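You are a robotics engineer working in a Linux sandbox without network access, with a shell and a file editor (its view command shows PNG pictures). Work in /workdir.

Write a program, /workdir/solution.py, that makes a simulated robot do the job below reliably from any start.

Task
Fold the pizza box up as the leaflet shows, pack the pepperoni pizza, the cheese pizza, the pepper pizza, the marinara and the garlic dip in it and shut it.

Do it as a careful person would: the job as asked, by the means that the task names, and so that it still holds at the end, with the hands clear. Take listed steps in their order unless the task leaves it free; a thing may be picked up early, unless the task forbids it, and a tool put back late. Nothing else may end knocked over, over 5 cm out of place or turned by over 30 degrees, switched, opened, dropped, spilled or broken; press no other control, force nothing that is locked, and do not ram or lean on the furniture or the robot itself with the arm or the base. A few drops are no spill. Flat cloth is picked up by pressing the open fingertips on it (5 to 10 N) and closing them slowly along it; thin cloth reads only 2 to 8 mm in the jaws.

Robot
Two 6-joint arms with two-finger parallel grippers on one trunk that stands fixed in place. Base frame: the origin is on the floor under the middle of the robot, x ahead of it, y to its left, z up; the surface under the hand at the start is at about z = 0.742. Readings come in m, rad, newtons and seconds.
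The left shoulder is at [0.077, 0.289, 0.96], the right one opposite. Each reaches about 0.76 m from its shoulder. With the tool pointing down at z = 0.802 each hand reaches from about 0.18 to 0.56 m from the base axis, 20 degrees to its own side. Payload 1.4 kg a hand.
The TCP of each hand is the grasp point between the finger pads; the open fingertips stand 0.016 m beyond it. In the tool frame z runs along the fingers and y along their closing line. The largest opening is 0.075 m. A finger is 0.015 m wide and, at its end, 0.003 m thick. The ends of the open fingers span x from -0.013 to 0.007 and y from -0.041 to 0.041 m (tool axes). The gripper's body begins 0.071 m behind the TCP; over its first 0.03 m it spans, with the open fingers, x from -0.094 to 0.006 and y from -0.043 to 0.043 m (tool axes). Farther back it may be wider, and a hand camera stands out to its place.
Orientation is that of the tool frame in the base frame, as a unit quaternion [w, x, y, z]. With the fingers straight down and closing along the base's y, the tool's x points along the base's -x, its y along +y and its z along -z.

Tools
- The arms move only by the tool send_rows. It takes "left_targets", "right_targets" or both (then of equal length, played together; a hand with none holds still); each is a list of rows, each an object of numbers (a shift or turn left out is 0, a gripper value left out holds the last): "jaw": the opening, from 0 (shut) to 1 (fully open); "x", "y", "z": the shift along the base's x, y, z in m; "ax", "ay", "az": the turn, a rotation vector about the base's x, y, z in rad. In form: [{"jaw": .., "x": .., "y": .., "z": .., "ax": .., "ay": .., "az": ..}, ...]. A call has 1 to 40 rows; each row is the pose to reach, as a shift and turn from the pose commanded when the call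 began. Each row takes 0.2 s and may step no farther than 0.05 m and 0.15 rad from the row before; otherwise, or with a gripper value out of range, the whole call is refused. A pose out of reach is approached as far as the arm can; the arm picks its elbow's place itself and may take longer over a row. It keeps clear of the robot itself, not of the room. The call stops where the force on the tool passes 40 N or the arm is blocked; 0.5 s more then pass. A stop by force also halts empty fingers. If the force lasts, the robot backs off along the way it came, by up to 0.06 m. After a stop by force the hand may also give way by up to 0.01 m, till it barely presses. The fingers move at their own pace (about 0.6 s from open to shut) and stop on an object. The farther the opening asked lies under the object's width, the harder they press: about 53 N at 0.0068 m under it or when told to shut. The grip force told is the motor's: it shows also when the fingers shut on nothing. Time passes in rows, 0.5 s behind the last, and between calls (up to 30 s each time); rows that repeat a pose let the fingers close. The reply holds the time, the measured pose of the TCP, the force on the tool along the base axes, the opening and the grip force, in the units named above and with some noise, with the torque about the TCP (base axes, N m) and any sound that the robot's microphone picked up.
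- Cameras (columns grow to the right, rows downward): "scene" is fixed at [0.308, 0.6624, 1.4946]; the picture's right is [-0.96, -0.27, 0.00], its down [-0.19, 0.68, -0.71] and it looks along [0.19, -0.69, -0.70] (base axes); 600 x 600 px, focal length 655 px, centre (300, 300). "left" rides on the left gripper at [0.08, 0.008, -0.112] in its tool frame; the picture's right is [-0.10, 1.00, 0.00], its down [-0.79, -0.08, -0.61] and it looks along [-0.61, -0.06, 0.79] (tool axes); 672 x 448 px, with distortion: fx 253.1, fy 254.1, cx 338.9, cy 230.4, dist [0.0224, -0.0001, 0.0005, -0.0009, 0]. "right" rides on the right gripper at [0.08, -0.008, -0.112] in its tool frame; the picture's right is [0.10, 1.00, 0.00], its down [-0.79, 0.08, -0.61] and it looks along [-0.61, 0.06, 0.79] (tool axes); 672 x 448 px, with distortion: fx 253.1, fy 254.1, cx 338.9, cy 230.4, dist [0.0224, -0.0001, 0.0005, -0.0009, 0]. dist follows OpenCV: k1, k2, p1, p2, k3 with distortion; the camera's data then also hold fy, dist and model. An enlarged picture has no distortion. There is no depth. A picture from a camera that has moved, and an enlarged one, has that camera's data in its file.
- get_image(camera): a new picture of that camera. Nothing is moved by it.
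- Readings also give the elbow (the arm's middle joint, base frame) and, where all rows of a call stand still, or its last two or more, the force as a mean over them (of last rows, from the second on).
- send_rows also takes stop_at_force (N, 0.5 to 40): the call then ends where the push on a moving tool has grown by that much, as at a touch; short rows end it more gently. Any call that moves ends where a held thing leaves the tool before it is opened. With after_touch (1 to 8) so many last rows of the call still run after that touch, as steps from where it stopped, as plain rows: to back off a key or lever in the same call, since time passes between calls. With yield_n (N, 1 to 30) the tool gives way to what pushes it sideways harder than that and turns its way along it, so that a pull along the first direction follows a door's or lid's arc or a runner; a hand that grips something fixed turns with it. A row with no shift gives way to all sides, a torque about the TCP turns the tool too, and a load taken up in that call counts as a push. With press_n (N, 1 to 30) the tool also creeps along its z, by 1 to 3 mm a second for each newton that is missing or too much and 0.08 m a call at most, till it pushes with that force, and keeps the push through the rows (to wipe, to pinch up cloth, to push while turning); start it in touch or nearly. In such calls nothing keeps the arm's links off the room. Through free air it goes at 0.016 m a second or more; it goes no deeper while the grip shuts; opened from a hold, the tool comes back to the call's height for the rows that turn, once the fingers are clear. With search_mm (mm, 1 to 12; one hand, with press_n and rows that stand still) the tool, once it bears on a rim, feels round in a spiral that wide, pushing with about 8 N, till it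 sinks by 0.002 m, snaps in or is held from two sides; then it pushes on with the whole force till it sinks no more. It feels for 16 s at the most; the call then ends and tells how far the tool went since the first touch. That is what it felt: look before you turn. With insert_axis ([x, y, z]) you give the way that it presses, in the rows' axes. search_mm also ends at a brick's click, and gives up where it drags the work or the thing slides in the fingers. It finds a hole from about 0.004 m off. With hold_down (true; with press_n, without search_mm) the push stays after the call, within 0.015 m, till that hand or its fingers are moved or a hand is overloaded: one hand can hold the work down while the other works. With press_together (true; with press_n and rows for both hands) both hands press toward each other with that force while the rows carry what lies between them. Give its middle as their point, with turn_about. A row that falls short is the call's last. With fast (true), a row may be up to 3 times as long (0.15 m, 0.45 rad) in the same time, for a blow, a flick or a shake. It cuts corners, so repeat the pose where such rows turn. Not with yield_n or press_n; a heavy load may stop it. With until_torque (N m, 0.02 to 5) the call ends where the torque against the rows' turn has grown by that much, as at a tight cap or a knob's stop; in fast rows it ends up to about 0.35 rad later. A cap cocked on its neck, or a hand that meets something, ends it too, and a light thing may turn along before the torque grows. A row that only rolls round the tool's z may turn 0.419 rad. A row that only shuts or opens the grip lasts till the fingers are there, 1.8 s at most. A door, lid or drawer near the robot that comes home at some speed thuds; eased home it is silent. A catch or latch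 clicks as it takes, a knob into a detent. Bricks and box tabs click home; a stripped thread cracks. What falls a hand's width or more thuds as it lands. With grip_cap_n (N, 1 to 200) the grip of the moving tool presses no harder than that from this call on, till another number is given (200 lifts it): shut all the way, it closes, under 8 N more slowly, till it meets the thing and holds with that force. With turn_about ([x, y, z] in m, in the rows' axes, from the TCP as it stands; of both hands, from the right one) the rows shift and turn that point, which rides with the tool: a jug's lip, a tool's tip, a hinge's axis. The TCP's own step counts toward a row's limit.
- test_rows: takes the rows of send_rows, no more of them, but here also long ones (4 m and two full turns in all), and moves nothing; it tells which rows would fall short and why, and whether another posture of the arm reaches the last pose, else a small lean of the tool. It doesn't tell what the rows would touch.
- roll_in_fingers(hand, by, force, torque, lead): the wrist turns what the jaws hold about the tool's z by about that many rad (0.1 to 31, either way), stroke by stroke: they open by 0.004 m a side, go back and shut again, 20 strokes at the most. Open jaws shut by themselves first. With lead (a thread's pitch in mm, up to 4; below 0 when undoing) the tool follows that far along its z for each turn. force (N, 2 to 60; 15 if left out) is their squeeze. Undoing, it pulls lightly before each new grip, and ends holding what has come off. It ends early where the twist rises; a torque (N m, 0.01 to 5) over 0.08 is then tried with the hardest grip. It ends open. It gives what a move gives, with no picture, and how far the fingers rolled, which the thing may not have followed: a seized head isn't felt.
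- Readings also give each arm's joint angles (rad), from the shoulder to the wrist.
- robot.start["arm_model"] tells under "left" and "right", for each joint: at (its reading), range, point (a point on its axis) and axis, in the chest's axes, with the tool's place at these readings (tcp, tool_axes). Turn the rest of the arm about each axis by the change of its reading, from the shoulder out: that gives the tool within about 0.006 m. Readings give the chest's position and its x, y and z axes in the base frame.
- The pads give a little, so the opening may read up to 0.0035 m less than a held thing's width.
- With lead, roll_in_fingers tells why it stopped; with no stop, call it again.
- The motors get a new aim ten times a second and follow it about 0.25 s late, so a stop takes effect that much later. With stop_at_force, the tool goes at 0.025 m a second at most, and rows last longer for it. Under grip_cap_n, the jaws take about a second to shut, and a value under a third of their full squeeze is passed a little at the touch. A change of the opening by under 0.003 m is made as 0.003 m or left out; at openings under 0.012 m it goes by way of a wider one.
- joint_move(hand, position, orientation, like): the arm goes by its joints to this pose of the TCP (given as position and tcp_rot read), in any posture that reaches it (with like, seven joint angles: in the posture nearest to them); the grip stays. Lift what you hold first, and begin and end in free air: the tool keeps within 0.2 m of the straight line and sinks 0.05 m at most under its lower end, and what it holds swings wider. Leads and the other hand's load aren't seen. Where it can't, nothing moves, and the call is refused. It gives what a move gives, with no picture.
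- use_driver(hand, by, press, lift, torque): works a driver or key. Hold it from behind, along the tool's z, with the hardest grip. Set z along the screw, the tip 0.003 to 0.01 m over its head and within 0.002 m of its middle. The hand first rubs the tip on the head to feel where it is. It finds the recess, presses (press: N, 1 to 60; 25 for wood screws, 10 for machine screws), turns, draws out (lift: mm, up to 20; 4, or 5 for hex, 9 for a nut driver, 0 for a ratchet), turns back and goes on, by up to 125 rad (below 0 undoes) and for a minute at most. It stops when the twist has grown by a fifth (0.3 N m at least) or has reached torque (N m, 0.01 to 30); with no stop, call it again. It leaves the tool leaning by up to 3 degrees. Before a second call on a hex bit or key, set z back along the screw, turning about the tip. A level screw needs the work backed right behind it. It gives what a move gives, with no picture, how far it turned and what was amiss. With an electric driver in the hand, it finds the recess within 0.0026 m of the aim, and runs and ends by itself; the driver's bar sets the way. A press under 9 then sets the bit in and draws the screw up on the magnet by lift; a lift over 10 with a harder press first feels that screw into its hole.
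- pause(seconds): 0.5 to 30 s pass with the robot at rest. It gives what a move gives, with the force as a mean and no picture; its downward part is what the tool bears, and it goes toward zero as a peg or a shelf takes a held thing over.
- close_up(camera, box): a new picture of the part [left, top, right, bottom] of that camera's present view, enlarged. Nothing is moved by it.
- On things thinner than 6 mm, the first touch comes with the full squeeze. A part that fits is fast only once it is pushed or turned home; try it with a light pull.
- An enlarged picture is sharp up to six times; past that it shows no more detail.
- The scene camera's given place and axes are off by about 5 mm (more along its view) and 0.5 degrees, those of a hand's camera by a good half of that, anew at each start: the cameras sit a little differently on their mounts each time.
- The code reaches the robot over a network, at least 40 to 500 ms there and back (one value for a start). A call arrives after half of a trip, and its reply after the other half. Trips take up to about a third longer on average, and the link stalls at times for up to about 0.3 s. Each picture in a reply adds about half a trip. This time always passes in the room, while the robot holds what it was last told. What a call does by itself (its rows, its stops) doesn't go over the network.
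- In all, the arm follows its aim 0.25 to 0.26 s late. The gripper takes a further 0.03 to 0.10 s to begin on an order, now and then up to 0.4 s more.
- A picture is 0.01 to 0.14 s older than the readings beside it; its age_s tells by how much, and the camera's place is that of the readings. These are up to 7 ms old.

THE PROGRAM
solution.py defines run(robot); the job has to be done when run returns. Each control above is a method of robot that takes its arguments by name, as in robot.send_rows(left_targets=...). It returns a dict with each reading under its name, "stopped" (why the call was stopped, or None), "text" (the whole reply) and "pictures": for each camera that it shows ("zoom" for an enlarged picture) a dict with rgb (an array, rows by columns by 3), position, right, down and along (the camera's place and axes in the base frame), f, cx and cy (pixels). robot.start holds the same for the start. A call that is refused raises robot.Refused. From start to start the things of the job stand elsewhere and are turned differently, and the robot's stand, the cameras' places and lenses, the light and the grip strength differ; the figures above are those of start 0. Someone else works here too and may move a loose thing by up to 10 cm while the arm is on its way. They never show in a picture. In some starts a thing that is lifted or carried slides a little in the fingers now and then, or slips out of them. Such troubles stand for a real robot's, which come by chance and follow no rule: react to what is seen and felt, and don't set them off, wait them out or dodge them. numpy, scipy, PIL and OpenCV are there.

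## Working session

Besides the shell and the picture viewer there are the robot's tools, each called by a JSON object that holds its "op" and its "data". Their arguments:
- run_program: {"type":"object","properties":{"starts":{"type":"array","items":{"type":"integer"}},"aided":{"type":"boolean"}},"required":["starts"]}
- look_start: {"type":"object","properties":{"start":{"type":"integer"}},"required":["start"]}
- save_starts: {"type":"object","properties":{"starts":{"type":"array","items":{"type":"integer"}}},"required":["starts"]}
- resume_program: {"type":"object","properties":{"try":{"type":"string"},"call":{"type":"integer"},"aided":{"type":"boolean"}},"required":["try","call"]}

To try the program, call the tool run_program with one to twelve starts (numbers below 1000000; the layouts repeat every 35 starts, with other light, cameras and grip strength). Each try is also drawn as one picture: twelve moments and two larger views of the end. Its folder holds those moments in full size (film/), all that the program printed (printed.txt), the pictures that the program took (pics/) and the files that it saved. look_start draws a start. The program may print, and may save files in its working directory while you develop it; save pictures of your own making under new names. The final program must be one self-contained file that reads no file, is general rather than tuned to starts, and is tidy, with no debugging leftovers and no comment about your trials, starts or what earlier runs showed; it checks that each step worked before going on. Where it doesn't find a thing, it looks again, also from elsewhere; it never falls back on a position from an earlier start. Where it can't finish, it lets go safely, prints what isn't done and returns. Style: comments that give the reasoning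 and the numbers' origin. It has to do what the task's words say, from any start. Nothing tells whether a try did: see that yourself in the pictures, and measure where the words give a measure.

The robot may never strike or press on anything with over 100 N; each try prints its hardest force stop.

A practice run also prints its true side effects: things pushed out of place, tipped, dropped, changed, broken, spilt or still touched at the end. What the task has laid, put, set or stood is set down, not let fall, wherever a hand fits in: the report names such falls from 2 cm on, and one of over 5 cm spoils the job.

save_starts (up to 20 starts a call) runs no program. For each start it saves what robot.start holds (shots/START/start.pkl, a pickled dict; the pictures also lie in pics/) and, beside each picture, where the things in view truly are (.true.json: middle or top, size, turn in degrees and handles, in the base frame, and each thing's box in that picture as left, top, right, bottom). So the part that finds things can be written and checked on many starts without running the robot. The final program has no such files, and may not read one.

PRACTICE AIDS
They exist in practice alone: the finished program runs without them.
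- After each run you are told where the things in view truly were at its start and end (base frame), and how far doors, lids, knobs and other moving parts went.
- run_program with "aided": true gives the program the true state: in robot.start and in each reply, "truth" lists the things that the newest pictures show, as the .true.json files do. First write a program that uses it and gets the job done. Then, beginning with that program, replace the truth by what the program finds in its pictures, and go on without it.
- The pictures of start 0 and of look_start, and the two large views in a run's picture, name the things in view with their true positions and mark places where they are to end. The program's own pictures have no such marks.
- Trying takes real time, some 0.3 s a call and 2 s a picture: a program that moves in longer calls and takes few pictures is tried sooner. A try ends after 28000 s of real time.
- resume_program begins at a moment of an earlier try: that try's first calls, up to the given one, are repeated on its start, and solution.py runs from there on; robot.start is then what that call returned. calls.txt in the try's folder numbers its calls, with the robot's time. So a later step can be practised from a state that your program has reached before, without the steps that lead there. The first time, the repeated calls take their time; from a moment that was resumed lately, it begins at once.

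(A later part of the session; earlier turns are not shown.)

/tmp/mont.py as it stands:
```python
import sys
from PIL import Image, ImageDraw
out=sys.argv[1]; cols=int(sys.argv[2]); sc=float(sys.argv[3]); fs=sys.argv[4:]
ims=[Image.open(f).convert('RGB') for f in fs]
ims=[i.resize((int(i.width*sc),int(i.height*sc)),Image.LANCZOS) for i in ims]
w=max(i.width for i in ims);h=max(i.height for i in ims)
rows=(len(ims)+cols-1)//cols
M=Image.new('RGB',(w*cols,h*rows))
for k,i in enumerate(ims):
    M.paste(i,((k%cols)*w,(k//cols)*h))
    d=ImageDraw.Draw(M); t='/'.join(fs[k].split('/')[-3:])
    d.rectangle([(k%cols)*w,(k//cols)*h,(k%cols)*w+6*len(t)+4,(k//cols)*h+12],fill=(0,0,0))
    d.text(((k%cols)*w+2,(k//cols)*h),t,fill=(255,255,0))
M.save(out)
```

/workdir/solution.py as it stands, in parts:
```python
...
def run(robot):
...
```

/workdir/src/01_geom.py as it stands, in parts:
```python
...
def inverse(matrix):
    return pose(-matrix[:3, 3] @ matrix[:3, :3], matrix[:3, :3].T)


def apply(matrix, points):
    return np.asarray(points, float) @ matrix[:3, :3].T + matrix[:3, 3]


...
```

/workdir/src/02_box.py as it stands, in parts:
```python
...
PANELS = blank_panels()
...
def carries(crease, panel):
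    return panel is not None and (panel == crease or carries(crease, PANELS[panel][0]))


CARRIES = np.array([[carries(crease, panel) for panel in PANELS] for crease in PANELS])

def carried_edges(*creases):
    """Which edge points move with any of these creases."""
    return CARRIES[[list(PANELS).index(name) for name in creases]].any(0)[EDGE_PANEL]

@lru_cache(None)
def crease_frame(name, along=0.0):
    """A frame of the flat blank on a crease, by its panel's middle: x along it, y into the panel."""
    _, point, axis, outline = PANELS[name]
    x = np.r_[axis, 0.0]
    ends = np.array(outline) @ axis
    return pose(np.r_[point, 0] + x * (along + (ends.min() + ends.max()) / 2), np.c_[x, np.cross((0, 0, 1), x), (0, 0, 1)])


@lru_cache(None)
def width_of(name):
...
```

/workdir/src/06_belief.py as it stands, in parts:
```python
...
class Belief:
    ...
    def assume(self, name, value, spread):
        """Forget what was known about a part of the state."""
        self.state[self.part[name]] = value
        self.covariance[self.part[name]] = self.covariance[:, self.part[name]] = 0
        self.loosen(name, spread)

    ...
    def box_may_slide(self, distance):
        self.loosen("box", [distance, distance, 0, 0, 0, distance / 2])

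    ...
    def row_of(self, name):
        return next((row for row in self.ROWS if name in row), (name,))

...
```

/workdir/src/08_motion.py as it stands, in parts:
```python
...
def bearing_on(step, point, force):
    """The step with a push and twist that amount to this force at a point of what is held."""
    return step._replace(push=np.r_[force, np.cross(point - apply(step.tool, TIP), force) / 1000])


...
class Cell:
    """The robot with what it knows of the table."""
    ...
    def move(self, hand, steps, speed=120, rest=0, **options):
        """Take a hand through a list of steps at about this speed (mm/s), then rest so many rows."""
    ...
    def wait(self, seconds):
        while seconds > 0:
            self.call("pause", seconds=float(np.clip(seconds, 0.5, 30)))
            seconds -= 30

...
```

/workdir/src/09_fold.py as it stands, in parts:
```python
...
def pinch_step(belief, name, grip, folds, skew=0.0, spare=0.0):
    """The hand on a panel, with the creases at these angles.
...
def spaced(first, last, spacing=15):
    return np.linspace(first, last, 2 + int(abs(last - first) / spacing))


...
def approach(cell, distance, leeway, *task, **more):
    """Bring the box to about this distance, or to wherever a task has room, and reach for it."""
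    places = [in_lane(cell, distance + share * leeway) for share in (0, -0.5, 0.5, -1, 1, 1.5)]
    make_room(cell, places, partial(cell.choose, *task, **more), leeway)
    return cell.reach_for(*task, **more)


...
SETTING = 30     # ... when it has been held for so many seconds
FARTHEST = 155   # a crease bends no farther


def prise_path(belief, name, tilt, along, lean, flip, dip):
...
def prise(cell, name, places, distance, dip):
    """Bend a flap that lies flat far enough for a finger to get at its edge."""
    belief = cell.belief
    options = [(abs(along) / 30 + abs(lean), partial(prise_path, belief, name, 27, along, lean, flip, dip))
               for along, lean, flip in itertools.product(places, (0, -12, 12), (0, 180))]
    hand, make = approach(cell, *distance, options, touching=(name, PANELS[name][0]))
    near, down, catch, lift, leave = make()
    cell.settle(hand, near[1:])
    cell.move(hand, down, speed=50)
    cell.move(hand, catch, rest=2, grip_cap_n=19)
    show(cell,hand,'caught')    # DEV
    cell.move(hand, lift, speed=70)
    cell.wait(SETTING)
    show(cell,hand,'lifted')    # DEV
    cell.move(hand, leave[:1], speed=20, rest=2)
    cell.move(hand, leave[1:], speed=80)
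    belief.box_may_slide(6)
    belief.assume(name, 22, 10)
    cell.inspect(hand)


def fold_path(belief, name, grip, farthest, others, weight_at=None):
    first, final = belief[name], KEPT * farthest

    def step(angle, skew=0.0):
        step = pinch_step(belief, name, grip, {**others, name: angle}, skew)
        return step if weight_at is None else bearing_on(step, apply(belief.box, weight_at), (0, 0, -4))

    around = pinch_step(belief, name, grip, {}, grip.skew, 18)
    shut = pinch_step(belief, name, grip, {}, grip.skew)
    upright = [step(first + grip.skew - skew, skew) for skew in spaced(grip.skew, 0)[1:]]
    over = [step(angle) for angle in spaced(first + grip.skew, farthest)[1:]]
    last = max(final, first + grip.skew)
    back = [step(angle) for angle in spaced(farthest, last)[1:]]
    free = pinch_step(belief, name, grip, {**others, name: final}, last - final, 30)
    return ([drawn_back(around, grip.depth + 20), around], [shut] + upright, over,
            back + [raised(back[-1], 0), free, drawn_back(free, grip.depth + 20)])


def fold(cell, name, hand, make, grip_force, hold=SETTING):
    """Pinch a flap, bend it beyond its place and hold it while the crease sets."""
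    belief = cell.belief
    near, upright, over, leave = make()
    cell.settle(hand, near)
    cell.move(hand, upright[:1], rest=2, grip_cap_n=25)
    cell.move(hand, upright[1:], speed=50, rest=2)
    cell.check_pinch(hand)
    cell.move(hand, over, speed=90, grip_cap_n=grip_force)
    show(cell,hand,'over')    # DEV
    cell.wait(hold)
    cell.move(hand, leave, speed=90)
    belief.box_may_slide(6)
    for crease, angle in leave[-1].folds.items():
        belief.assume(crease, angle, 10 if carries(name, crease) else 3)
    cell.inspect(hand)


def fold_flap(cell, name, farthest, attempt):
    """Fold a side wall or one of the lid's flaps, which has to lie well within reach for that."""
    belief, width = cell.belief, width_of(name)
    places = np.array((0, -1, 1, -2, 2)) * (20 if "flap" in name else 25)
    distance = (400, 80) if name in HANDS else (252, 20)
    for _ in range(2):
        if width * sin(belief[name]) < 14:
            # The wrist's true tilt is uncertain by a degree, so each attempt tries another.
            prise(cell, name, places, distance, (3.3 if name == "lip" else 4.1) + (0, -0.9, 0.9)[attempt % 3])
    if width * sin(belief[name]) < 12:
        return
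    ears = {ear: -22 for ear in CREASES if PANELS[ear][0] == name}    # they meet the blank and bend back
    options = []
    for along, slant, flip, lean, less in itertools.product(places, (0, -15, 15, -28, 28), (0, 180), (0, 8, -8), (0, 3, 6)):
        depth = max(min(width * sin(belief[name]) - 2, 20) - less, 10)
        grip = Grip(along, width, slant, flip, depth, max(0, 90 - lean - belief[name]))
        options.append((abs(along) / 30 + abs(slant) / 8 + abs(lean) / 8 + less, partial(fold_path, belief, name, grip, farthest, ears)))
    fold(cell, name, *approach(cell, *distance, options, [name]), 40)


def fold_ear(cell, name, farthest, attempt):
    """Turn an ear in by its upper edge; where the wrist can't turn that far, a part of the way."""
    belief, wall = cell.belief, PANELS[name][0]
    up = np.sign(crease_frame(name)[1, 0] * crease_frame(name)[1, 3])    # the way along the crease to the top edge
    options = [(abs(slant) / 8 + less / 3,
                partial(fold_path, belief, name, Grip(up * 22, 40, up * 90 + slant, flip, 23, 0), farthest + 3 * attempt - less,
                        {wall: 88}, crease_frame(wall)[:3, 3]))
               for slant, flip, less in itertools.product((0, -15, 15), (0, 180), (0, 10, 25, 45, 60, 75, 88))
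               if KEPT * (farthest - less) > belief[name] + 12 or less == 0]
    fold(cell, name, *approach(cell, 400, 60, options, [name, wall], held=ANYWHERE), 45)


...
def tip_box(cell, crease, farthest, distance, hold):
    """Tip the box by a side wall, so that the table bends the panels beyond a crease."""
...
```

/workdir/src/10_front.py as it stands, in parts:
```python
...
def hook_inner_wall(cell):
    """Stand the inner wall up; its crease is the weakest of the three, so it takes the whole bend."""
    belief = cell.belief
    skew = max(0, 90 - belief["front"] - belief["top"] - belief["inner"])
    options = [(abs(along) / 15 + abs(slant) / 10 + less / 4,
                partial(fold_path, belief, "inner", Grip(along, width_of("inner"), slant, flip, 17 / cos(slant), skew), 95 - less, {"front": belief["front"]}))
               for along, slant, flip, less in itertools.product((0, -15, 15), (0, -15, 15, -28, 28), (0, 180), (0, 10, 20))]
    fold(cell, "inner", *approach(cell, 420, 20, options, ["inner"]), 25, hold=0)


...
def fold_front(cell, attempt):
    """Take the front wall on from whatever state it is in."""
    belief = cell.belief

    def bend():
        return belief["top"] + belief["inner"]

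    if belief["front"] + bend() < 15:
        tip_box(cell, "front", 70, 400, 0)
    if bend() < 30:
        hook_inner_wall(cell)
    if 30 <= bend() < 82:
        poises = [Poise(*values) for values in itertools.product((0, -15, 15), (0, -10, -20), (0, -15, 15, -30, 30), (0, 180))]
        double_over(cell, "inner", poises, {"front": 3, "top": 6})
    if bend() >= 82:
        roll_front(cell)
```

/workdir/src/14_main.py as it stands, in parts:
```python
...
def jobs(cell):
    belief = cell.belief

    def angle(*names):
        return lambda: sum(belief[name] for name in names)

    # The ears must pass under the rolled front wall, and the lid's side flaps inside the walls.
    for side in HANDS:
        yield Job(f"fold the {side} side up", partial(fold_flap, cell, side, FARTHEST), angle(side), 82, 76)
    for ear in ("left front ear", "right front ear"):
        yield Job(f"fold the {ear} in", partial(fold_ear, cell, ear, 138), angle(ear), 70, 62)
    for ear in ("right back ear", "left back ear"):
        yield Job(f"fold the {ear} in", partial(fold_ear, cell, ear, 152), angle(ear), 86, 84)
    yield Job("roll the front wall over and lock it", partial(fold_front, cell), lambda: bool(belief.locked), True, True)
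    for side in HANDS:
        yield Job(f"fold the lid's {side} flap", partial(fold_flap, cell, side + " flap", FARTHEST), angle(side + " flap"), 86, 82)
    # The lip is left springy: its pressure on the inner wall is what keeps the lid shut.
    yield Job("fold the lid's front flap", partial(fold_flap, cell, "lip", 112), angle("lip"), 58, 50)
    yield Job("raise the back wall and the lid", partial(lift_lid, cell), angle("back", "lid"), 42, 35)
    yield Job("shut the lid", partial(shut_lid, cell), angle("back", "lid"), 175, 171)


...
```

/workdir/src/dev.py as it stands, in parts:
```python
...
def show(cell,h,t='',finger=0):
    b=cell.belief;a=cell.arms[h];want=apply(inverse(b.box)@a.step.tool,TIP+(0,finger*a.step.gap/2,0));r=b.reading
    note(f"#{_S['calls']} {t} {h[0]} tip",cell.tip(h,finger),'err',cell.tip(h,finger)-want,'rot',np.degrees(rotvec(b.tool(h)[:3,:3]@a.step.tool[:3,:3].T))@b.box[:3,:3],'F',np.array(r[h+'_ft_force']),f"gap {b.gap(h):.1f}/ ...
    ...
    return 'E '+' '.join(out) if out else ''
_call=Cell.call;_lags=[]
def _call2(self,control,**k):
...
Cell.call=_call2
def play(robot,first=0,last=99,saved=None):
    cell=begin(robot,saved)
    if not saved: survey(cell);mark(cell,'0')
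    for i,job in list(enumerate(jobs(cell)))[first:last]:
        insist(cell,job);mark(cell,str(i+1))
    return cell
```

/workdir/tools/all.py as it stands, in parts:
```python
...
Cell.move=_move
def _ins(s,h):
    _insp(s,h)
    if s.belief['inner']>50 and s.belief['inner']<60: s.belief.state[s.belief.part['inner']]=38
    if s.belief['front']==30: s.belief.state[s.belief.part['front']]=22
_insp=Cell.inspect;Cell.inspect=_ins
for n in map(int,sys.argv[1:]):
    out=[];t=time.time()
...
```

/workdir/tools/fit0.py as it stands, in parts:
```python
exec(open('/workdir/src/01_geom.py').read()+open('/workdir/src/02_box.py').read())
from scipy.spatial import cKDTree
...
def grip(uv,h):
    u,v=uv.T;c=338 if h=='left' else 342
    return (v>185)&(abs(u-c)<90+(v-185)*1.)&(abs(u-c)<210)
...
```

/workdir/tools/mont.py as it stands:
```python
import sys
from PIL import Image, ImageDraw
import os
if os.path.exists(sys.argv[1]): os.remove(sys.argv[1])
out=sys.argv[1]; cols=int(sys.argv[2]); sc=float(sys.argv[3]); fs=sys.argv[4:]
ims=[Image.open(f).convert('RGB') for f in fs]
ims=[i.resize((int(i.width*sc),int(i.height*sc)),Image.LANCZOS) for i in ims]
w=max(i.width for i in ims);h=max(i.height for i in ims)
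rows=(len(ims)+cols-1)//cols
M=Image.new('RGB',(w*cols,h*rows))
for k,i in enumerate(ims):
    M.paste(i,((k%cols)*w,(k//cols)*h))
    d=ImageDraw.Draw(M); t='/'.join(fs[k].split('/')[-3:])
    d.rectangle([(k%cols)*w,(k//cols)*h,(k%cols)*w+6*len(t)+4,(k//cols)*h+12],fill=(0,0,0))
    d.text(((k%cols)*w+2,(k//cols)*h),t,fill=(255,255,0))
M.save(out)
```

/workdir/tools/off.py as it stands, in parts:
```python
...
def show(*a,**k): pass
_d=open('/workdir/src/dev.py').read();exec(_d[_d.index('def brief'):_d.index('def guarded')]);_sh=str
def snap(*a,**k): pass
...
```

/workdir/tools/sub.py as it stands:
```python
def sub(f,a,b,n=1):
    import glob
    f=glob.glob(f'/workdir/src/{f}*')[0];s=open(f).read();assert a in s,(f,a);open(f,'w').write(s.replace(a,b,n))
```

```bash
cd /workdir && grep MARK runs/072_start2/log.txt | tr '\n' ';'; echo; V='work\|look' W=150 tools/lg 072_start2 6 7; echo; V='look' W=135 tools/lg 072_start12 6 7 | sed -e 's/rot \[[^]]*\] //'
```

```text
MARK 0 call 19 t 46.90;MARK 1 call 59 t 227.80;MARK 2 call 93 t 372.50;MARK 3 call 116 t 470.40;MARK 4 call 154 t 644.30;MARK 5 call 214 t 915.90;MARK 6 call 312 t 1389.70;MARK 7 call 567 t 1974.60;MARK 8 call 606 t 2122.40;MARK 9 call 629 t 2241.20;MARK 10 call 670 t 2432.20;MARK 11 call 774 t 2735.40;MARK swung call 813 t 2803.00;
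chose right 0.2 slide_path (left (35 50 0 0 23 0) (400 -183 734)) None
chose left 2.9 tip_path (left (35 50 -15 0 28 0) front 70) None
#327 tipped l tip [-55.5 91.4 124.8] err [1.3 -3.1 5.6] rot [-0.7 -0.4 -0.6] F [-0.7 1. 2.6] gap 2.0/59 T front=68 lfe=85 R=84 box=(365 -185 810 y3 t7
 snap 328 
chose right 0.0 fold_path (inner (0 47 0 0 17 57) 95 {front:32}) None
#339 over r tip [-103.8 -1.4 57.7] err [2.3 -1.4 3.9] rot [-0.3 -0.8 0.1] F [-1.1 0. 1.1] gap 2.3/25 T front=39 inner=72 top=15 box=(409 -177 735 y3 t
chose right 2.5 double_path (inner (0 -10 0 0) 162 {front:3 top:6}) [170. 105. -0.]
#387 doubled r tip [-118.3 -2. 2.4] err [-13.2 -2. -7. ] rot [-0. 3.4 0.3] F [-2.1 -0.1 1.8] gap 0.0/0 T front=22 inner=66 top=9
JOB roll the front wall over and lock it #0 -> 0
chose left 5.3 double_path (inner (15 -10 15 180) 162 {front:3 top:6}) [170. -105. 0.3]
 TEXT left hand out of reach, approached as far as the arm can: row 35 (row 35: the arm would meet the other arm; short by 0.006 m and 0.017 rad)
 TEXT left hand out of reach, approached as far as the arm can: row 1 (row 1: the arm would meet the other arm; short by 0.005 m and 0.017 rad)
#437 doubled l tip [-131.8 18.9 14. ] err [-26.7 3.9 4.6] rot [0.5 4.3 -0.9] F [-1.8 -1.3 1.4] gap 0.4/0 T inner=91 top=8 box=(434 -173 735 y4 t0)
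 TEXT left hand out of reach, approached as far as the arm can: row 1 (row 1: the arm would meet the other arm; short by 0.006 m and 0.017 rad)
JOB roll the front wall over and lock it #1 -> 0
chose right 0.2 slide_path (right (-35 50 0 180 23 0) (420 -182 735)) None
chose right 2.2 double_path (inner (0 -10 0 0) 162 {front:3 top:6}) [170. 105. 0.]
#493 doubled r tip [-102.6 3.9 9.3] err [2.6 3.9 -0.1] rot [1. -0.1 0.3] F [-1.6 0. 5. ] gap 0.0/1 T inner=155
chose left 4.6 roll_path ((0 -24 38 180)) [30. -35. 0.]
#550 shut l tip [-75.5 0.7 22.7] err [-2.2 0.7 -1.3] rot [0.4 0.6 -0.1] F [2.3 -2.5 9.1] gap 8.3/60 T front=91 inner=124 R=89 top=54
ridge 3.96 (-55, 30, 0)
#556 press 9.5 r tip [-67. -58.9 48.9] err [3.5 -3.9 -4.6] rot [-1.2 -0.7 0.6] F [-1.3 1.5 20.8] gap 0.0/32 T front=90 inner=112 top=68 box=(433 -169 
 TEXT heard: click, click
#558 press 9.5 r tip [-66.3 -59.8 46.4] err [4.2 -4.8 -7.1] rot [-1.3 -0.9 0.5] F [-2.4 0.7 28. ] gap 0.0/32 T inner=101 top=80
#561 home r tip [-65.9 -59.9 45.8] err [4.6 -4.9 -7.7] rot [-1.3 -1.1 0.5] F [-2.1 0.3 29.5] gap 0.0/32 T inner=96 top=84
JOB roll the front wall over and lock it #2 -> 1

chose left 0.2 slide_path (left (35 50 0 0 23 0) (400 -41 738)) None
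#353 work [0. 0. 0.] l tip [65. 108.3 25.9] err [3.7 1.5 -0.5] F [-2.7 1.4 0.5] gap 1.9/59 T box=(399 -45 739 y-8 t
chose left 4.4 tip_path (left (35 50 0 0 28 0) front 70) None
#361 tipped l tip [-58.5 92.6 112.9] err [0. -0.8 0.8] F [0. -0.4 2.6] gap 1.9/59 T front=67 L=84 lfe=86 box=(351 -3
 snap 362 
chose right 2.5 fold_path (inner (0 47 0 0 17 57) 85 {front:33}) None
#373 over r tip [-107.6 -2.1 61.9] err [2.2 -2.1 5.3] F [-1.7 -0.8 0.6] gap 2.4/25 T front=37 inner=64 top=15 box=
chose right 1.9 double_path (inner (0 -10 0 0) 162 {front:3 top:6}) [170. 105. 0.]
#387 work [1.4 -0.3 -0.3] r tip [-147.2 0.9 52. ] err [2.4 0.9 1.7] F [-1.7 -1.6 0. ] gap 0.0/0 T inner=35 top=6
#389 work [1.1 -0.3 -2.5] r tip [-140.2 -0.6 51.9] err [-2.7 -0.6 -0.1] F [-2.2 -0.8 1.1] gap 0.0/0 T inner=41 top=8
#391 work [1.2 -0.3 -3.4] r tip [-132. -0.8 47.4] err [-2.8 -0.8 -1.5] F [-2.9 -1.2 2.7] gap 0.0/0 T front=28 inner
#395 work [2.8 -0.6 -3.8] r tip [-127.5 -1.1 41. ] err [-6.5 -1.1 -1.8] F [-6.1 0.1 4. ] gap 0.0/0 T front=24 inner
#399 work [6. -1.4 -5.5] r tip [-116.9 -1.3 32.1] err [-3.2 -1.3 -1.7] F [-6.9 0.1 5.2] gap 0.0/0 T front=18 inner=
#403 work [4.7 -0.8 -5.1] r tip [-94.3 0.2 21.7] err [13.9 0.2 -0.7] F [-2.8 -1.8 2.9] gap 0.0/1 T front=14 inner=1
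#407 work [-1. 0.5 -3.7] r tip [-103.8 1.8 10.9] err [1.3 1.8 1.5] F [0.6 0. 2.3] gap 0.0/1 T front=0 inner=154 top=11
#409 doubled r tip [-103.2 1.4 9.4] err [2. 1.4 0. ] F [0. -0.5 5.1] gap 0.0/0 T inner=155 top=14
chose left 1.1 roll_path ((0 -24 38 180)) [28. -18. 0.]
#427 work [1.2 0.6 2.1] l tip [-87.7 -3.6 23. ] err [4.4 -3.6 5.5] F [-2. 0.2 1.1] gap 73.7/0 T front=21 box=(403 
#431 work [0.7 1. 0.6] l tip [-86.4 2. 25.1] err [1.4 2. -0.9] F [-0.7 -0.1 -1.7] gap 73.7/0 T front=24
#437 work [1.4 -1.2 0.2] l tip [-81.2 2.8 34.1] err [-1.2 2.8 -4.1] F [-1.5 2.5 -0.9] gap 73.7/1 T front=34 rbe=89
#440 work [1.3 -0.6 1. ] l tip [-71.4 1.1 44.8] err [-2. 1.1 -3.2] F [-1.1 1.1 -1.6] gap 73.9/1 T front=49
#444 work [1.9 -0.6 0.9] l tip [-59.7 1.6 52.2] err [-2. 1.6 -2.1] F [-2.5 -0.3 -1.7] gap 73.9/1 T front=64 lfe=86 r
#450 work [4. -1.7 -0.1] l tip [-49.9 1.1 53.4] err [-2.8 1.1 -3.4] F [-4. 0.8 -1.1] gap 73.9/2 T front=76 lfe=87 R=
#451 work [4.1 -1.6 0.2] l tip [-44.5 0.9 57. ] err [2.5 0.9 -1.1] F [-1.1 1.2 -2.3] gap 73.9/2 T front=86 lfe=89 rfe
#457 work [2.1 -1.5 0.1] l tip [-58.5 -0.7 53.9] err [2.8 -0.7 2.8] F [-1.8 0.8 0.7] gap 41.3/1 T front=89 lfe=90 r
#460 work [-0.9 -0. -3.1] l tip [-66.8 -3.8 44.3] err [-2.8 -3.8 2. ] F [0. 0.1 3.1] gap 34.3/1 T front=82 inner=11
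#461 work [-0.5 0.2 -3.4] l tip [-64.2 -0.6 34.4] err [0.8 -0.6 -1.6] F [-0.6 -0.6 1.9] gap 31.4/0 T front=87 inner=
#462 work [-0.7 0.6 -2.8] l tip [-66.1 -0.1 27.3] err [0.2 -0.1 -0.5] F [0.5 0.1 2.7] gap 24.7/0 T front=90 inner=13
#463 shut l tip [-76.5 0.3 23.6] err [-3.1 0.3 -0.3] F [2.3 -1.9 11. ] gap 8.6/58 T front=91 inner=126 R=90 top=51
ridge 4.00 (-55, 40, 0)
#469 press 9.5 r tip [-68.5 -59.3 51.4] err [2. -4.3 -2.1] F [-3.8 -2.7 25.8] gap 0.0/8 T front=90 inner=109 top=69
#471 press 9.5 r tip [-68.2 -60.3 50.1] err [2.3 -5.3 -3.4] F [-3.9 -2. 28.3] gap 0.0/8 
#473 press 4 r tip [-68.5 -60.2 50.1] err [2. -5.2 -3.4] F [-3.6 -1.3 29. ] gap 0.0/8 T inner=111
 TEXT heard: click, click
#475 press 10 r tip [-67.1 -60.2 49.3] err [3.4 -5.2 -4.2] F [-3.4 -0.9 27.7] gap 0.0/8 T inner=97 top=84
#478 home r tip [-66.7 -59.9 49.2] err [3.8 -4.9 -4.3] F [-3.1 -1.5 27. ] gap 0.0/8 T front=91 inner=95 top=85
JOB roll the front wall over and lock it #0 -> 1
```

```bash
cd /workdir && V='LOST' W=175 tools/lg 072_start2 10 swung | sed -e 's/rot \[[^]]*\] //' -e 's/work \[[^]]*\] //'; ls runs/072_start2 | grep snap
```

```text
chose right 0.2 slide_path (left (35 50 0 0 23 0) (340 -185 735)) None
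 look 672_right q=0.88 E dbox=[-13.1 -3.1 -0.3 -1.1] T front=90
#676 r tip [146.9 91.9 26.1] err [3.6 1.6 -0.4] F [-0.9 0.2 -0.2] gap 2.0/59 T box=(359 -175 736 y3 t1)
 look 679_right q=0.93 E dbox=[-11.7 -9.7 -0.2 -1. ] T box=(359 -175 735 y3 t0)
chose right 6.6 tip_path (left (35 50 -48 0 28 0) back 60) None
 look 681_right q=0.70 E dbox=[-15.1 -6.9 -0.2 -0.9] 
#684 tipped r tip [102.7 96.7 41.3] err [9.9 4.2 8. ] F [-3. -1.5 2.6] gap 2.0/59 T back=54 lbe=87 lid=4 box=(397 -172 803 y4 t58)
 snap 685 T back=55 lid=3
 look 689_right q=0.88 E dbox=[-9.8 -8. -0.2 -1.4] T back=23 lbe=86 lid=0 box=(360 -173 735 y3 t0)
chose right 0.2 slide_path (left (35 50 0 0 23 0) (315 -186 735)) None
 look 691_right q=0.85 
#695 r tip [1.4 89.4 26.6] err [1. 2.2 0.2] F [0.6 -0.8 0.1] gap 2.0/59 T box=(329 -179 736 y3 t1)
 look 698_right q=0.87 T lip=64 box=(329 -179 735 y3 t0)
chose left 2.4 raise_path (1 (-21 79 57)) [-25. 35. 0.]
 look 703_left q=0.60/0.58rf E dbox=[-13.6 -5.9 -0.2 -1.1] 
#710 l tip [243.9 58.5 26. ] err [0.6 -1.5 4.5] F [1.6 -1.6 -1.2] gap 0.0/12 
#717 l tip [188. 62.4 26.8] err [1.6 2.4 -0.6] F [3.5 0.7 -0.6] gap 0.0/12 
#720 l tip [160.1 61.4 37.1] err [1.1 1.4 1. ] F [3.5 2. -1.8] gap 0.0/12 T back=44 box=(328 -179 735 y3 t0)
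#723 l tip [138.9 61.2 45.7] err [0.6 1.2 -0.3] F [3.9 3.3 0.2] gap 0.0/12 T back=56 lbe=87 lid=4
#725 l tip [116.1 60.8 52. ] err [-1.9 0.8 -3.2] F [3.3 1.6 -0.7] gap 0.0/12 T back=72 lbe=88
#734 l tip [100.2 63.4 58. ] err [4.4 3.4 -3.7] F [6.5 3.8 -2.8] gap 0.0/12 T back=86 lbe=89 lid=-8
 snap 736 
 look 742_left q=0.82/0.91lip T lbe=87 lid=0 lip=52 rbe=86 box=(327 -178 735 y3 t0)
JOB raise the back wall and the lid #0 -> 41
chose left 2.1 raise_path (1 (-0 82 57)) [5. -30. 0.]
 look 745_right q=0.82 T back=42
 look 748_left q=0.60/0.60rf 
#754 l tip [170. 58. 40.9] err [-1.6 -2. 4.3] F [0.7 -0.3 0.7] gap 0.0/32 T box=(327 -179 735 y3 t0)
#759 l tip [149.3 61.1 46.5] err [2.6 1.1 1.6] F [3. -0.4 0.7] gap 0.0/32 
#761 l tip [126.3 61.6 50.4] err [0.7 1.6 -2.4] F [3.6 -0.2 -1. ] gap 0.0/32 T rbe=87
#763 l tip [105. 60.1 56.7] err [0.2 0.1 -2.3] F [2.8 0. -0.4] gap 0.0/32 T back=76 lbe=88 rbe=88
#765 l tip [86.4 60.3 59.7] err [2.7 0.3 -2.4] F [2.1 -1.4 -1.2] gap 0.0/32 T back=88 lbe=89 rbe=89
 snap 767 T inner=97 top=82
 look 773_left q=0.91 T lbe=87 rbe=86 box=(328 -178 735 y3 t0)
JOB raise the back wall and the lid #1 -> 43
MARK 11 call 774 t 2735.40
shut 45.58 left ['(1 50 12)', '(-1 0 33)', '(1 10 -90)']
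 look 777_right q=0.89 E dbox=[-12.3 -8.4 -0.1 -1.2] T back=43
#783 l tip [197.5 54.6 104. ] err [16.2 4.3 11. ] F [5.7 1.5 1. ] gap 71.8/2 T lf=87 R=91 rbe=87 box=(334 -184 735 y-2 t0)
#795 l tip [95.7 54.8 157.7] err [2.4 4.5 -0.6] F [2. 3.2 3.1] gap 71.6/1 T lid=4 R=92 rbe=89 box=(336 -188 735 y-5 t0)
#803 l tip [-0.1 50.1 158.4] err [0.1 -0.2 -0.2] F [2. 0. 0.2] gap 71.6/1 T lid=28 lip=53 box=(332 -184 739 y-2 t3)
#807 l tip [-40.1 49.9 126.6] err [3.2 -1. 2.1] F [2.5 0.7 0.9] gap 68.9/2 T lid=47 box=(328 -183 735 y-1 t0)
 snap 810 T back=90 lbe=90 lid=46 box=(320 -183 735 y6 t0)
#811 stop r tip [100.4 50.5 -4. ] err [-4.6 -3.2 -3.5] F [-0.3 -0.1 17.3] gap 0.2/0 T rbe=90 box=(320 -183 735 y7 t0)
 snap 812 
snap_328.jpg
snap_685.jpg
snap_736.jpg
snap_767.jpg
snap_810.jpg
snap_812.jpg
snap_823.jpg
snap_828.jpg
snap_835.jpg
snap_837.jpg
snap_845.jpg
snap_849.jpg
snap_852.jpg
```

```bash
cd /workdir && V='LOST' W=175 tools/lg 072_start2 swung zz | sed -e 's/rot \[[^]]*\] //' -e 's/work \[[^]]*\] //' | head -22; cd runs/072_start2 && python3 ../../tools/mont.py /workdir/v/m.png 3 0.62 snap_736.jpg snap_767.jpg snap_810.jpg snap_812.jpg snap_823.jpg snap_828.jpg
```

```text
#822 l tip [-29.4 49. 106.7] err [6.2 -1.9 6.9] F [-0.1 1.8 5.5] gap 68.2/5 T back=88 lbe=89 lid=44 lip=64 box=(316 -189 735 y8 t0)
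 snap 823 
 TEXT stopped in row 2 (left hand): the held thing left the tool; the commanded pose is now the measured one
#827 l tip [-22.3 55.4 76. ] err [0.8 4.2 -5.4] F [-0.3 -0.1 0.4] gap 66.2/0 T back=66 lbe=88 lid=30 lip=65 rbe=89 box=(266 -214 735 y18
 snap 828 
#834 l tip [-26.2 51. 68.9] err [2.3 -0.3 0.8] F [1. -0.6 1.2] gap 63.2/0 T back=64 box=(258 -217 735 y21 t0)
 snap 835 
#836 l tip [-34.6 52. 66.4] err [-0.6 1.7 -2.8] F [0.2 -0.5 0.9] gap 74.2/1 T back=61 lbe=87 lid=31 lip=64 box=(255 -221 735 y21 t0)
 snap 837 
#844 l tip [-55.4 48.5 59.7] err [1.5 -1.8 2.8] F [1.2 0.3 4.5] gap 74.2/0 T back=40 lid=40 rbe=88 box=(220 -237 735 y21 t0)
 snap 845 
 snap 849 T back=48 lid=29 box=(217 -238 735 y21 t0)
 snap 852 T lid=25 box=(213 -238 735 y24 t0)
TROUBLE shut the lid the box isn't to be found
ct
 raise Trouble("the box isn't to be found")
<run_path>.Trouble: the box isn't to be found

During handling of the above exception, another exception occurred:

Traceback (most recent call last):
 File "solution.py", line 1959, in run
```

View /workdir/v/m.png

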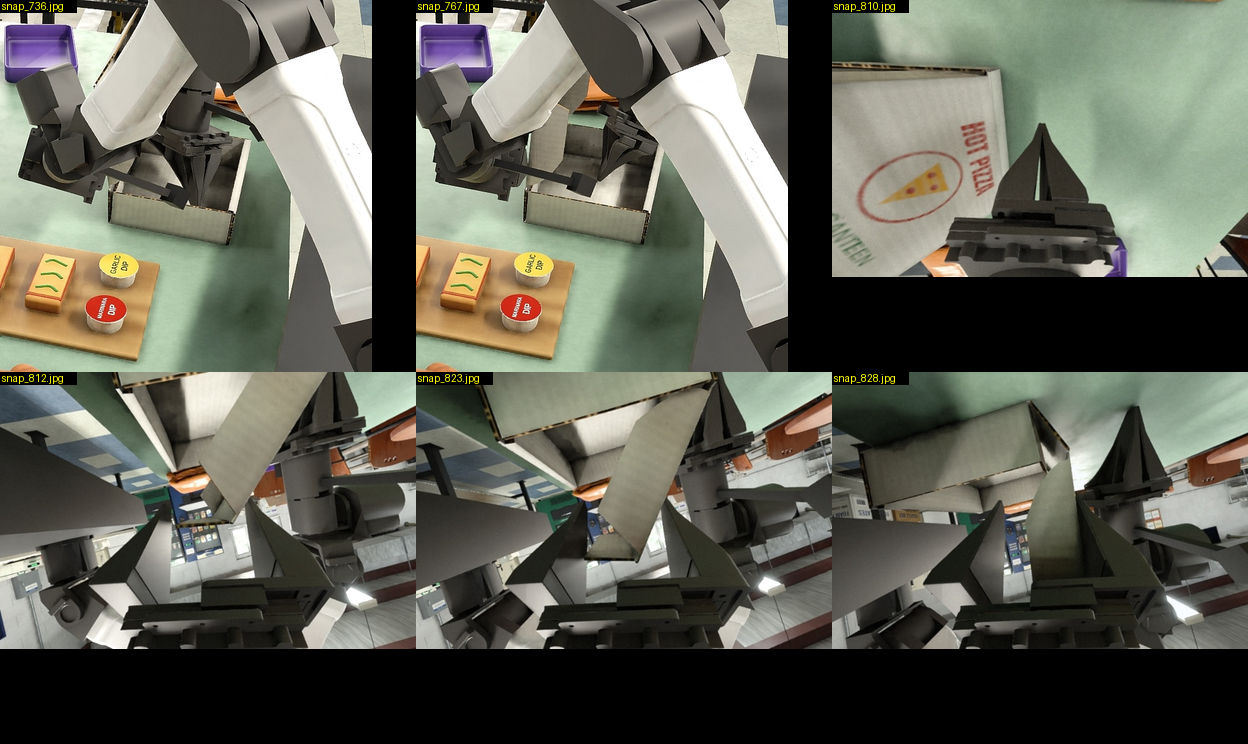

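```bash
cd /workdir
cp -r src old/src_v10a; cat tools/load.py tools/regress.py; cat > /tmp/prof.py <<'E'
import cProfile,pstats,sys
sys.argv=['x','10']
cProfile.run(open('/workdir/tools/all.py').read(),'/tmp/p.out')
pstats.Stats('/tmp/p.out').sort_stats('tottime').print_stats(22)
E
python3 /tmp/prof.py | cut -c1-700 | sed -e 's#/usr/l[a-z0-9./-]*packages/##' | grep -v '^$'
```

```text
import glob,pickle,os,sys,time
exec(''.join(open(f).read() for f in sorted(glob.glob('/workdir/src/[0-9]*.py'))))
np.set_printoptions(precision=1,suppress=True,linewidth=200)
note=print
def recs(d):
    f=open(d+'/rec.pkl','rb');R=[]
    while True:
        try: R.append(pickle.load(f))
        except EOFError: return R
def newest(): return max(glob.glob('/workdir/runs/*'),key=os.path.getmtime)
# regress.py [-p] glob : refits saved looks; -p shifts the prior by 12 mm
import os;os.environ["OMP_NUM_THREADS"]=os.environ["OPENBLAS_NUM_THREADS"]="1"
import sys,glob,time
exec(open('/workdir/tools/replay.py').read().split("if __name__")[0])
from multiprocessing import Pool
pert='-p' in sys.argv
def one(f):
    try: b,view,T=load_look(f)
    except Exception as e: return None
    if 'pizza box' not in T or 'left_tcp_rot' not in b.reading: return None
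    t=T['pizza box'];true=np.array([*np.array(t['centre'])*1000,t['yaw']+90])
    if np.linalg.norm(b['box'][:2]-true[:2])>40: return None
    if pert:
        a=np.random.default_rng(int(f.split('_')[-2])).uniform(0,6.28);b.state[b.part['box'][:2]]=true[:2]+12*np.array([np.cos(a),np.sin(a)]);b.box_may_slide(5)
    Q.clear();t0=time.time();ok=b.see_box(view);d=b['box'][[0,1,2,5]]-true
    bad=' '.join(f"{_sh(k)}={b[k]:.0f}({T[k]['now']:.0f})" for k in CREASES if k in T and abs(b[k]-T[k]['now'])>(15 if k in('top','inner') else 7) and k not in b.vague())
    if np.abs(d).max()>6: bad+=f' d={d.round()}'
    return f[5:8]+f[f.index('look')+4:-4],ok,bad,'/'.join(Q),[_sh(k) for k in b.vague()],time.time()-t0
fs=sorted(sum((glob.glob(g) for g in sys.argv[1:] if g!='-p'),[]))
R=[r for r in Pool(2).map(one,fs) if r]
for r in R:
    if not r[1] or r[2]: print(r[0],'' if r[1] else 'LOST',r[2][:70],r[3][:40],r[4] or '')
print(len(R),'lost',sum(not r[1] for r in R),'wrong',sum(bool(r[1] and r[2]) for r in R),'vague',sum(bool(r[4]) for r in R),'time %.1f'%np.mean([r[5] for r in R]))
10 [ 381. -158.   -4.] prise:r0 fold:r1 =93 | prise:r12 fold:r14 =93 | fold:r8 =83 | fold:r16 =56 | fold:r2 =85 | fold:r9 =76 | fold:r3 =93 | fold:r28 =46 | fold:r3 =93 | slide:r0(400) tip:l2 fold:r0 double:l2 roll:l19 ridge 3 (-55 30 0) =1 | slide:r0(252) prise:r0 fold:r3 =93 | prise:r2 fold:r13 =93 | prise:r0 fold:r4 =67 | slide:r0(340) tip:r11 raise:l4 =48 | shut 22 left ((1 50 12) (-1 0 33) (1 10 -90)) =179 | 121s
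Mon Jan  4 07:40:15 2027    /tmp/p.out
         116696440 function calls (116671095 primitive calls) in 121.370 seconds
   Ordered by: internal time
   List reduced from 2719 to 22 due to restriction <22>
   ncalls  tottime  percall  cumtime  percall filename:lineno(function)
  4343144   16.179    0.000   16.179    0.000 <string>:19(turn)
   315408   15.080    0.000   15.080    0.000 {method 'reduceat' of 'numpy.ufunc' objects}
   320505    7.329    0.000   13.638    0.000 <string>:241(solve)
   315408    4.706    0.000   20.331    0.000 <string>:348(<lambda>)
   312896    4.694    0.000    5.172    0.000 <string>:130(panel_poses)
   311087    4.613    0.000   17.086    0.000 <string>:503(panels)
  5108114    4.398    0.000   11.842    0.000 <string>:52(pose)
  1364038    2.986    0.000    3.174    0.000 <string>:62(apply)
   475018    2.693    0.000    9.920    0.000 <string>:834(fingers_at)
    98955    2.659    0.000    5.998    0.000 <string>:232(forward)
   704937    2.331    0.000   10.298    0.000 <string>:491(box)
  2523964    2.314    0.000    2.314    0.000 {method 'reduce' of 'numpy.ufunc' objects}
   298488    2.301    0.000   30.792    0.000 <string>:1248(pinch_step)
  6236448    2.283    0.000    2.759    0.000 <string>:469(__getitem__)
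   555981    1.922    0.000    3.561    0.000 <string>:265(room)
   691975    1.739    0.000    2.999    0.000 <string>:519(offsets)
   751841    1.492    0.000    3.140    0.000 <string>:58(inverse)
  5545460    1.415    0.000    1.415    0.000 {built-in method numpy.zeros}
  1358907    1.342    0.000    6.670    0.000 <string>:35(rz)
  4561884    1.194    0.000    1.194    0.000 {built-in method numpy.array}
```

```bash
cd /workdir && cat > /tmp/e.py <<'E'
exec(open('/workdir/tools/sub.py').read())
s=open('/workdir/src/02_box.py').read()
s=s[:s.index('@lru_cache(None)\ndef width_of')]+'''@lru_cache(None)
def far_edge(name):
    """The corners of a panel that lie farthest from its crease, in the crease's frame."""
    corners = apply(inverse(crease_frame(name)), [(x, y, 0) for x, y in PANELS[name][3]])
    return corners[corners[:, 1] > corners[:, 1].max() - 0.1]


def width_of(name):
    return far_edge(name)[0, 1]
'''
open('/workdir/src/02_box.py','w').write(s.replace('PANELS])\n\ndef carried_edges','PANELS])\n\n\ndef carried_edges'))
sub('09','''    """Bend a flap that lies flat far enough for a finger to get at its edge."""''','''    """Bend a flap that lies flat far enough for a finger to get at its edge. Each stroke gains on the last."""''')
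sub('09','''    cell.move(hand, down, speed=50)
    cell.move(hand, catch, rest=2, grip_cap_n=19)
    show(cell,hand,'caught')    # DEV
    cell.move(hand, lift, speed=70)
    cell.wait(SETTING)
    show(cell,hand,'lifted')    # DEV
    cell.move(hand, leave[:1], speed=20, rest=2)
    cell.move(hand, leave[1:], speed=80)
    belief.box_may_slide(6)
    belief.assume(name, 22, 10)
''','''    for stroke in range(2):
        cell.move(hand, down[stroke:], speed=50)
        cell.move(hand, catch, rest=2, grip_cap_n=19)
        cell.move(hand, lift, speed=70)
        cell.wait(SETTING)
        show(cell,hand,'lifted')    # DEV
        cell.move(hand, leave[:1], speed=20, rest=2)
    cell.move(hand, leave[1:], speed=80)
    belief.box_may_slide(8)
    belief.assume(name, 28, 10)
''')
sub('09','''    def step(angle, skew=0.0):
        step = pinch_step(belief, name, grip, {**others, name: angle}, skew)
        return step if weight_at is None else bearing_on(step, apply(belief.box, weight_at), (0, 0, -4))
''','''    def step(angle, share, skew=0.0):
        folds = {other: belief[other] + share * (goal - belief[other]) for other, goal in others.items()}
        step = pinch_step(belief, name, grip, {**folds, name: angle}, skew)
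        return step if weight_at is None or skew else bearing_on(step, apply(belief.box, weight_at), (0, 0, -4))
''')
sub('09','''def fold_path(belief, name, grip, farthest, others, weight_at=None):
''','''def fold_path(belief, name, grip, farthest, others, weight_at=None):
    """Turn a panel in a pinch while other creases go to their angles, and keep a point of the box pressed down."""
''')
sub('09','step(first + grip.skew - skew, skew)','step(first + grip.skew - skew, 0, skew)')
sub('09','''    over = [step(angle) for angle in spaced(first + grip.skew, farthest)[1:]]
''','''    angles = spaced(first + grip.skew, farthest)[1:]
    over = [step(angle, number / len(angles)) for number, angle in enumerate(angles, 1)]
''')
sub('09','back = [step(angle) for','back = [step(angle, 1) for')
sub('09','''    places = np.array((0, -1, 1, -2, 2)) * (20 if "flap" in name else 25)
    distance = (400, 80) if name in HANDS else (252, 20)
    for _ in range(2):
        if width * sin(belief[name]) < 14:
            # The wrist's true tilt is uncertain by a degree, so each attempt tries another.
            prise(cell, name, places, distance, (3.3 if name == "lip" else 4.1) + (0, -0.9, 0.9)[attempt % 3])
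    if width * sin(belief[name]) < 12:
        return
''','''    ends = far_edge(name)[:, 0]
    places = np.unique(np.clip((0, -25, 25, -50, 50), ends.min() + 6, ends.max() - 6))
    distance = (400, 80) if name in HANDS else (252, 20)
    if belief[name] < ENOUGH_TO_PINCH:
        # The wrist's true tilt is uncertain by a degree, so each attempt tries another.
        prise(cell, name, places, distance, (3.3 if name == "lip" else 4.1) + (0, -0.9, 0.9)[attempt % 3])
    if belief[name] < ENOUGH_TO_PINCH:
        return
''')
sub('09','''FARTHEST = 155   # a crease bends no farther
''','''FARTHEST = 155   # a crease bends no farther
ENOUGH_TO_PINCH = 23    # a flatter flap gives the jaws too little lever to stand it up
''')
sub('09','''        options.append((abs(along) / 30 + abs(slant) / 8 + abs(lean) / 8 + less, partial(fold_path, belief, name, grip, farthest, ears)))
''','''        if grip.skew <= 90 - ENOUGH_TO_PINCH:
            options.append((abs(along) / 30 + abs(slant) / 8 + abs(lean) / 8 + less,
                            partial(fold_path, belief, name, grip, farthest, ears)))
''')
sub('09','''    options = [(abs(slant) / 8 + less / 3,
                partial(fold_path, belief, name, Grip(up * 22, 40, up * 90 + slant, flip, 23, 0), farthest + 3 * attempt - less,
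                        {wall: 88}, crease_frame(wall)[:3, 3]))
               for slant, flip, less in itertools.product((0, -15, 15), (0, 180), (0, 10, 25, 45, 60, 75, 88))
               if KEPT * (farthest - less) > belief[name] + 12 or less == 0]
    fold(cell, name, *approach(cell, 400, 60, options, [name, wall], held=ANYWHERE), 45)
''','''    options = [(abs(slant) / 8 + less / 3 + (radius - 40) / 4,
                partial(fold_path, belief, name, Grip(up * 22, radius, up * 90 + slant, flip, depth, 0),
                        min(farthest + 3 * attempt, FARTHEST + 3) - less, {wall: 88}, crease_frame(wall)[:3, 3]))
               for (radius, depth), slant, flip, less
               in itertools.product(((40, 23), (49, 21)), (0, -15, 15), (0, 180), (0, 8, 25, 45, 60, 75, 88))
               if KEPT * (farthest - less) > belief[name] + 12 or less == 0]
    fold(cell, name, *approach(cell, 400, 60, options, [name], held=ANYWHERE), 45)
''')
sub('10','''    """Stand the inner wall up; its crease is the weakest of the three, so it takes the whole bend."""''','''    """Turn the inner wall up and the front wall down. Of the two creases between them, the inner one is the weaker and bends."""''')
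sub('10','''skew), 95 - less, {"front": belief["front"]}))
               for along, slant, flip, less in itertools.product((0, -15, 15), (0, -15, 15, -28, 28), (0, 180), (0, 10, 20))]
    fold(cell, "inner", *approach(cell, 420, 20, options, ["inner"]), 25, hold=0)''','''skew),
                        120 - less, {"front": 4, "top": 10}, (-130, 0, 0)))
               for along, slant, flip, less in itertools.product((0, -15, 15), (0, -15, 15, -28, 28), (0, 180), (0, 10, 20, 30))]
    fold(cell, "inner", *approach(cell, 420, 20, options, ["inner"], held=ANYWHERE), 25)''')
sub('09','grip_force, hold=SETTING):','grip_force):');sub('09','''    cell.wait(hold)
    cell.move(hand, leave, speed=90)''','''    cell.wait(SETTING)
    cell.move(hand, leave, speed=90)''')
sub('09','10 if carries(name, crease) else 3)','10 if carries(name, crease) or crease in belief.row_of(name) else 3)')
sub('10','''    if belief["front"] + bend() < 15:
        tip_box(cell, "front", 70, 400, 0)
    if bend() < 30:
        hook_inner_wall(cell)
    if 30 <= bend() < 82:
''','''    if belief["front"] + bend() < ENOUGH_TO_PINCH:
        tip_box(cell, "front", 70, 400, 0)
    if bend() < 45 or bend() < 82 and belief["front"] > 22:
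        hook_inner_wall(cell)
    if 45 <= bend() < 82:
''')
sub('14','angle("back", "lid"), 42, 35)','angle("back", "lid"), 37, 33)')
s=open('/workdir/src/dev.py').read();a=s.index('_call=Cell.call');b=s.index('def play(');open('/workdir/src/dev.py','w').write(s[:a]+s[b:])
s=open('/workdir/tools/all.py').read();a=s.index('def _ins');b=s.index('for n in');s=s[:a]+s[b:]
open('/workdir/tools/all.py','w').write("import os;os.environ['OPENBLAS_NUM_THREADS']='1'\n"+s)
E
python3 /tmp/e.py && (python3 tools/all.py 0 2 7 8 > /tmp/a1 & python3 tools/all.py 12 19 14 > /tmp/a2; wait; cat /tmp/a1 /tmp/a2)
```

```text
0 [ 313. -191.   -6.] prise:r0 fold:r1 =93 | slide:r0(400) prise:r12 fold:r15 =93 | slide:r0(370) fold:r8 =83 | fold:r25 =56 | fold:r6 =85 | fold:r9 =76 | fold:r15 =93 | fold:r30 =46 | fold:r10 =88 | slide:r0(400) tip:r4 slide:r0(420) fold:l13 double:l3 roll:l7 ridge 4 (-70 20 0) =1 | slide:r0(252) prise:r0 fold:r6 =93 | prise:r2 fold:r13 =93 | prise:r0 fold:r3 =67 | slide:r0(340) tip:r4 raise:r16 =48 | shut 29 left ((1 50 12) (-1 0 33) (1 10 -90)) =179 | 30s
2 [ 453. -175.    3.] prise:r0 fold:r1 =93 | prise:r12 fold:r17 =93 | slide:r0(400) fold:r8 =83 | fold:r17 =68 | fold:r2 =85 | fold:r16 =64 | fold:r42 =88 | fold:r31 =55 | fold:r12 =88 | tip:l4 fold:r6 roll:l4 ridge 4 (-70 20 0) =1 | slide:r0(252) prise:r0 fold:r6 =93 | prise:r2 fold:r12 =93 | prise:r0 fold:r6 =67 | slide:r0(340) tip:r7 raise:l3 =48 | shut 22 left ((1 50 12) (-1 0 33) (1 10 -90)) =179 | 26s
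7 [ 356. -136.  -15.] prise:r0 fold:r1 =93 | prise:r12 fold:r29 =93 | slide:r0(400) fold:l23 =47 | fold:l3 =85 | fold:r24 =47 | fold:r4 =85 | fold:r4 =86 | fold:r32 =38 | fold:r7 =88 | tip:r0 fold:l10 double:l3 roll:l7 ridge 2 (-70 10 0) =1 | slide:r0(252) prise:r0 fold:r6 =93 | prise:r2 fold:r62 =93 | prise:r0 fold:r4 =67 | slide:r0(340) tip:r12 raise:r9 =48 | slide:l1(360) shut 22 left ((1 50 12) (-1 0 33) (1 10 -90)) =179 | 34s
8 [ 366. -204.  -10.] prise:r0 fold:r1 =93 | prise:r12 fold:r15 =93 | slide:r0(340) fold:r8 =83 | slide:r0(400) fold:r20 =56 | fold:r4 =85 | fold:r9 =76 | fold:r16 =93 | fold:r28 =46 | fold:r8 =88 | tip:r2 slide:r0(420) fold:l13 double:l2 roll:l7 ridge 4 (-55 20 0) =1 | slide:r0(252) prise:r0 fold:r6 =93 | prise:r2 fold:r21 =93 | prise:r0 fold:r2 =67 | slide:r0(340) tip:r4 raise:r16 =48 | slide:r1(360) shut 25 left ((1 50 12) (-1 0 33) (1 10 -90)) =179 | 29s
12 [350. -38.  -7.] prise:l0 fold:r4 =93 | prise:r12 fold:l14 =93 | slide:r0(400) fold:l23 =47 | fold:l1 =85 | fold:r27 =38 | fold:r2 =85 | fold:r3 =86 | fold:l11 =76 | fold:r10 =93 | tip:r2 fold:l4 roll:l8 ridge 3 (-55 20 0) =1 | slide:l0(252) prise:l14 fold:r40 =93 | prise:r2 slide:l0(242) fold:l60 =93 | prise:r12 fold:r6 =67 | slide:l0(370) tip:r4 slide:l0(340) raise:l3 =48 | slide:l1(360) shut 21 left ((1 36 12) (-1 0 33) (1 30 -90)) =179 | 40s
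19 [456. -32.   6.] prise:l13 fold:r8 =93 | prise:r13 fold:r22 =93 | slide:l1(400) fold:r8 =83 | fold:r23 =47 | fold:r1 =85 | fold:r11 =76 | slide:l0(430) fold:r71 =93 | fold:l5 =86 | tip:l2 fold:r6 double:r1 slide:l0(390) roll:l9 ridge 4 (-70 20 0) =1 | slide:l0(252) prise:l13 slide:l0(232) fold:r14 =93 | prise:r2 fold:r59 =93 | prise:r4 fold:r7 =67 | slide:l0(340) tip:r5 raise:l2 =48 | shut 25 left ((1 36 12) (-1 0 33) (1 20 -90)) =179 | 41s
14 [ 374. -145.   14.] prise:r0 fold:r1 =93 | prise:r12 fold:r17 =93 | fold:r3 =83 | fold:r11 =68 | fold:r1 =85 | fold:r16 =64 | fold:r9 =88 | fold:l3 =91 | slide:r0(430) tip:l5 fold:r4 double:r1 roll:l6 ridge 4 (-70 20 0) =1 | slide:r0(252) prise:r0 fold:r6 =93 | prise:r2 fold:r12 =93 | prise:r0 fold:r6 =67 | slide:l0(340) tip:r7 raise:l2 =48 | shut 23 left ((1 36 12) (-1 0 33) (1 30 -90)) =179 | 21s
```

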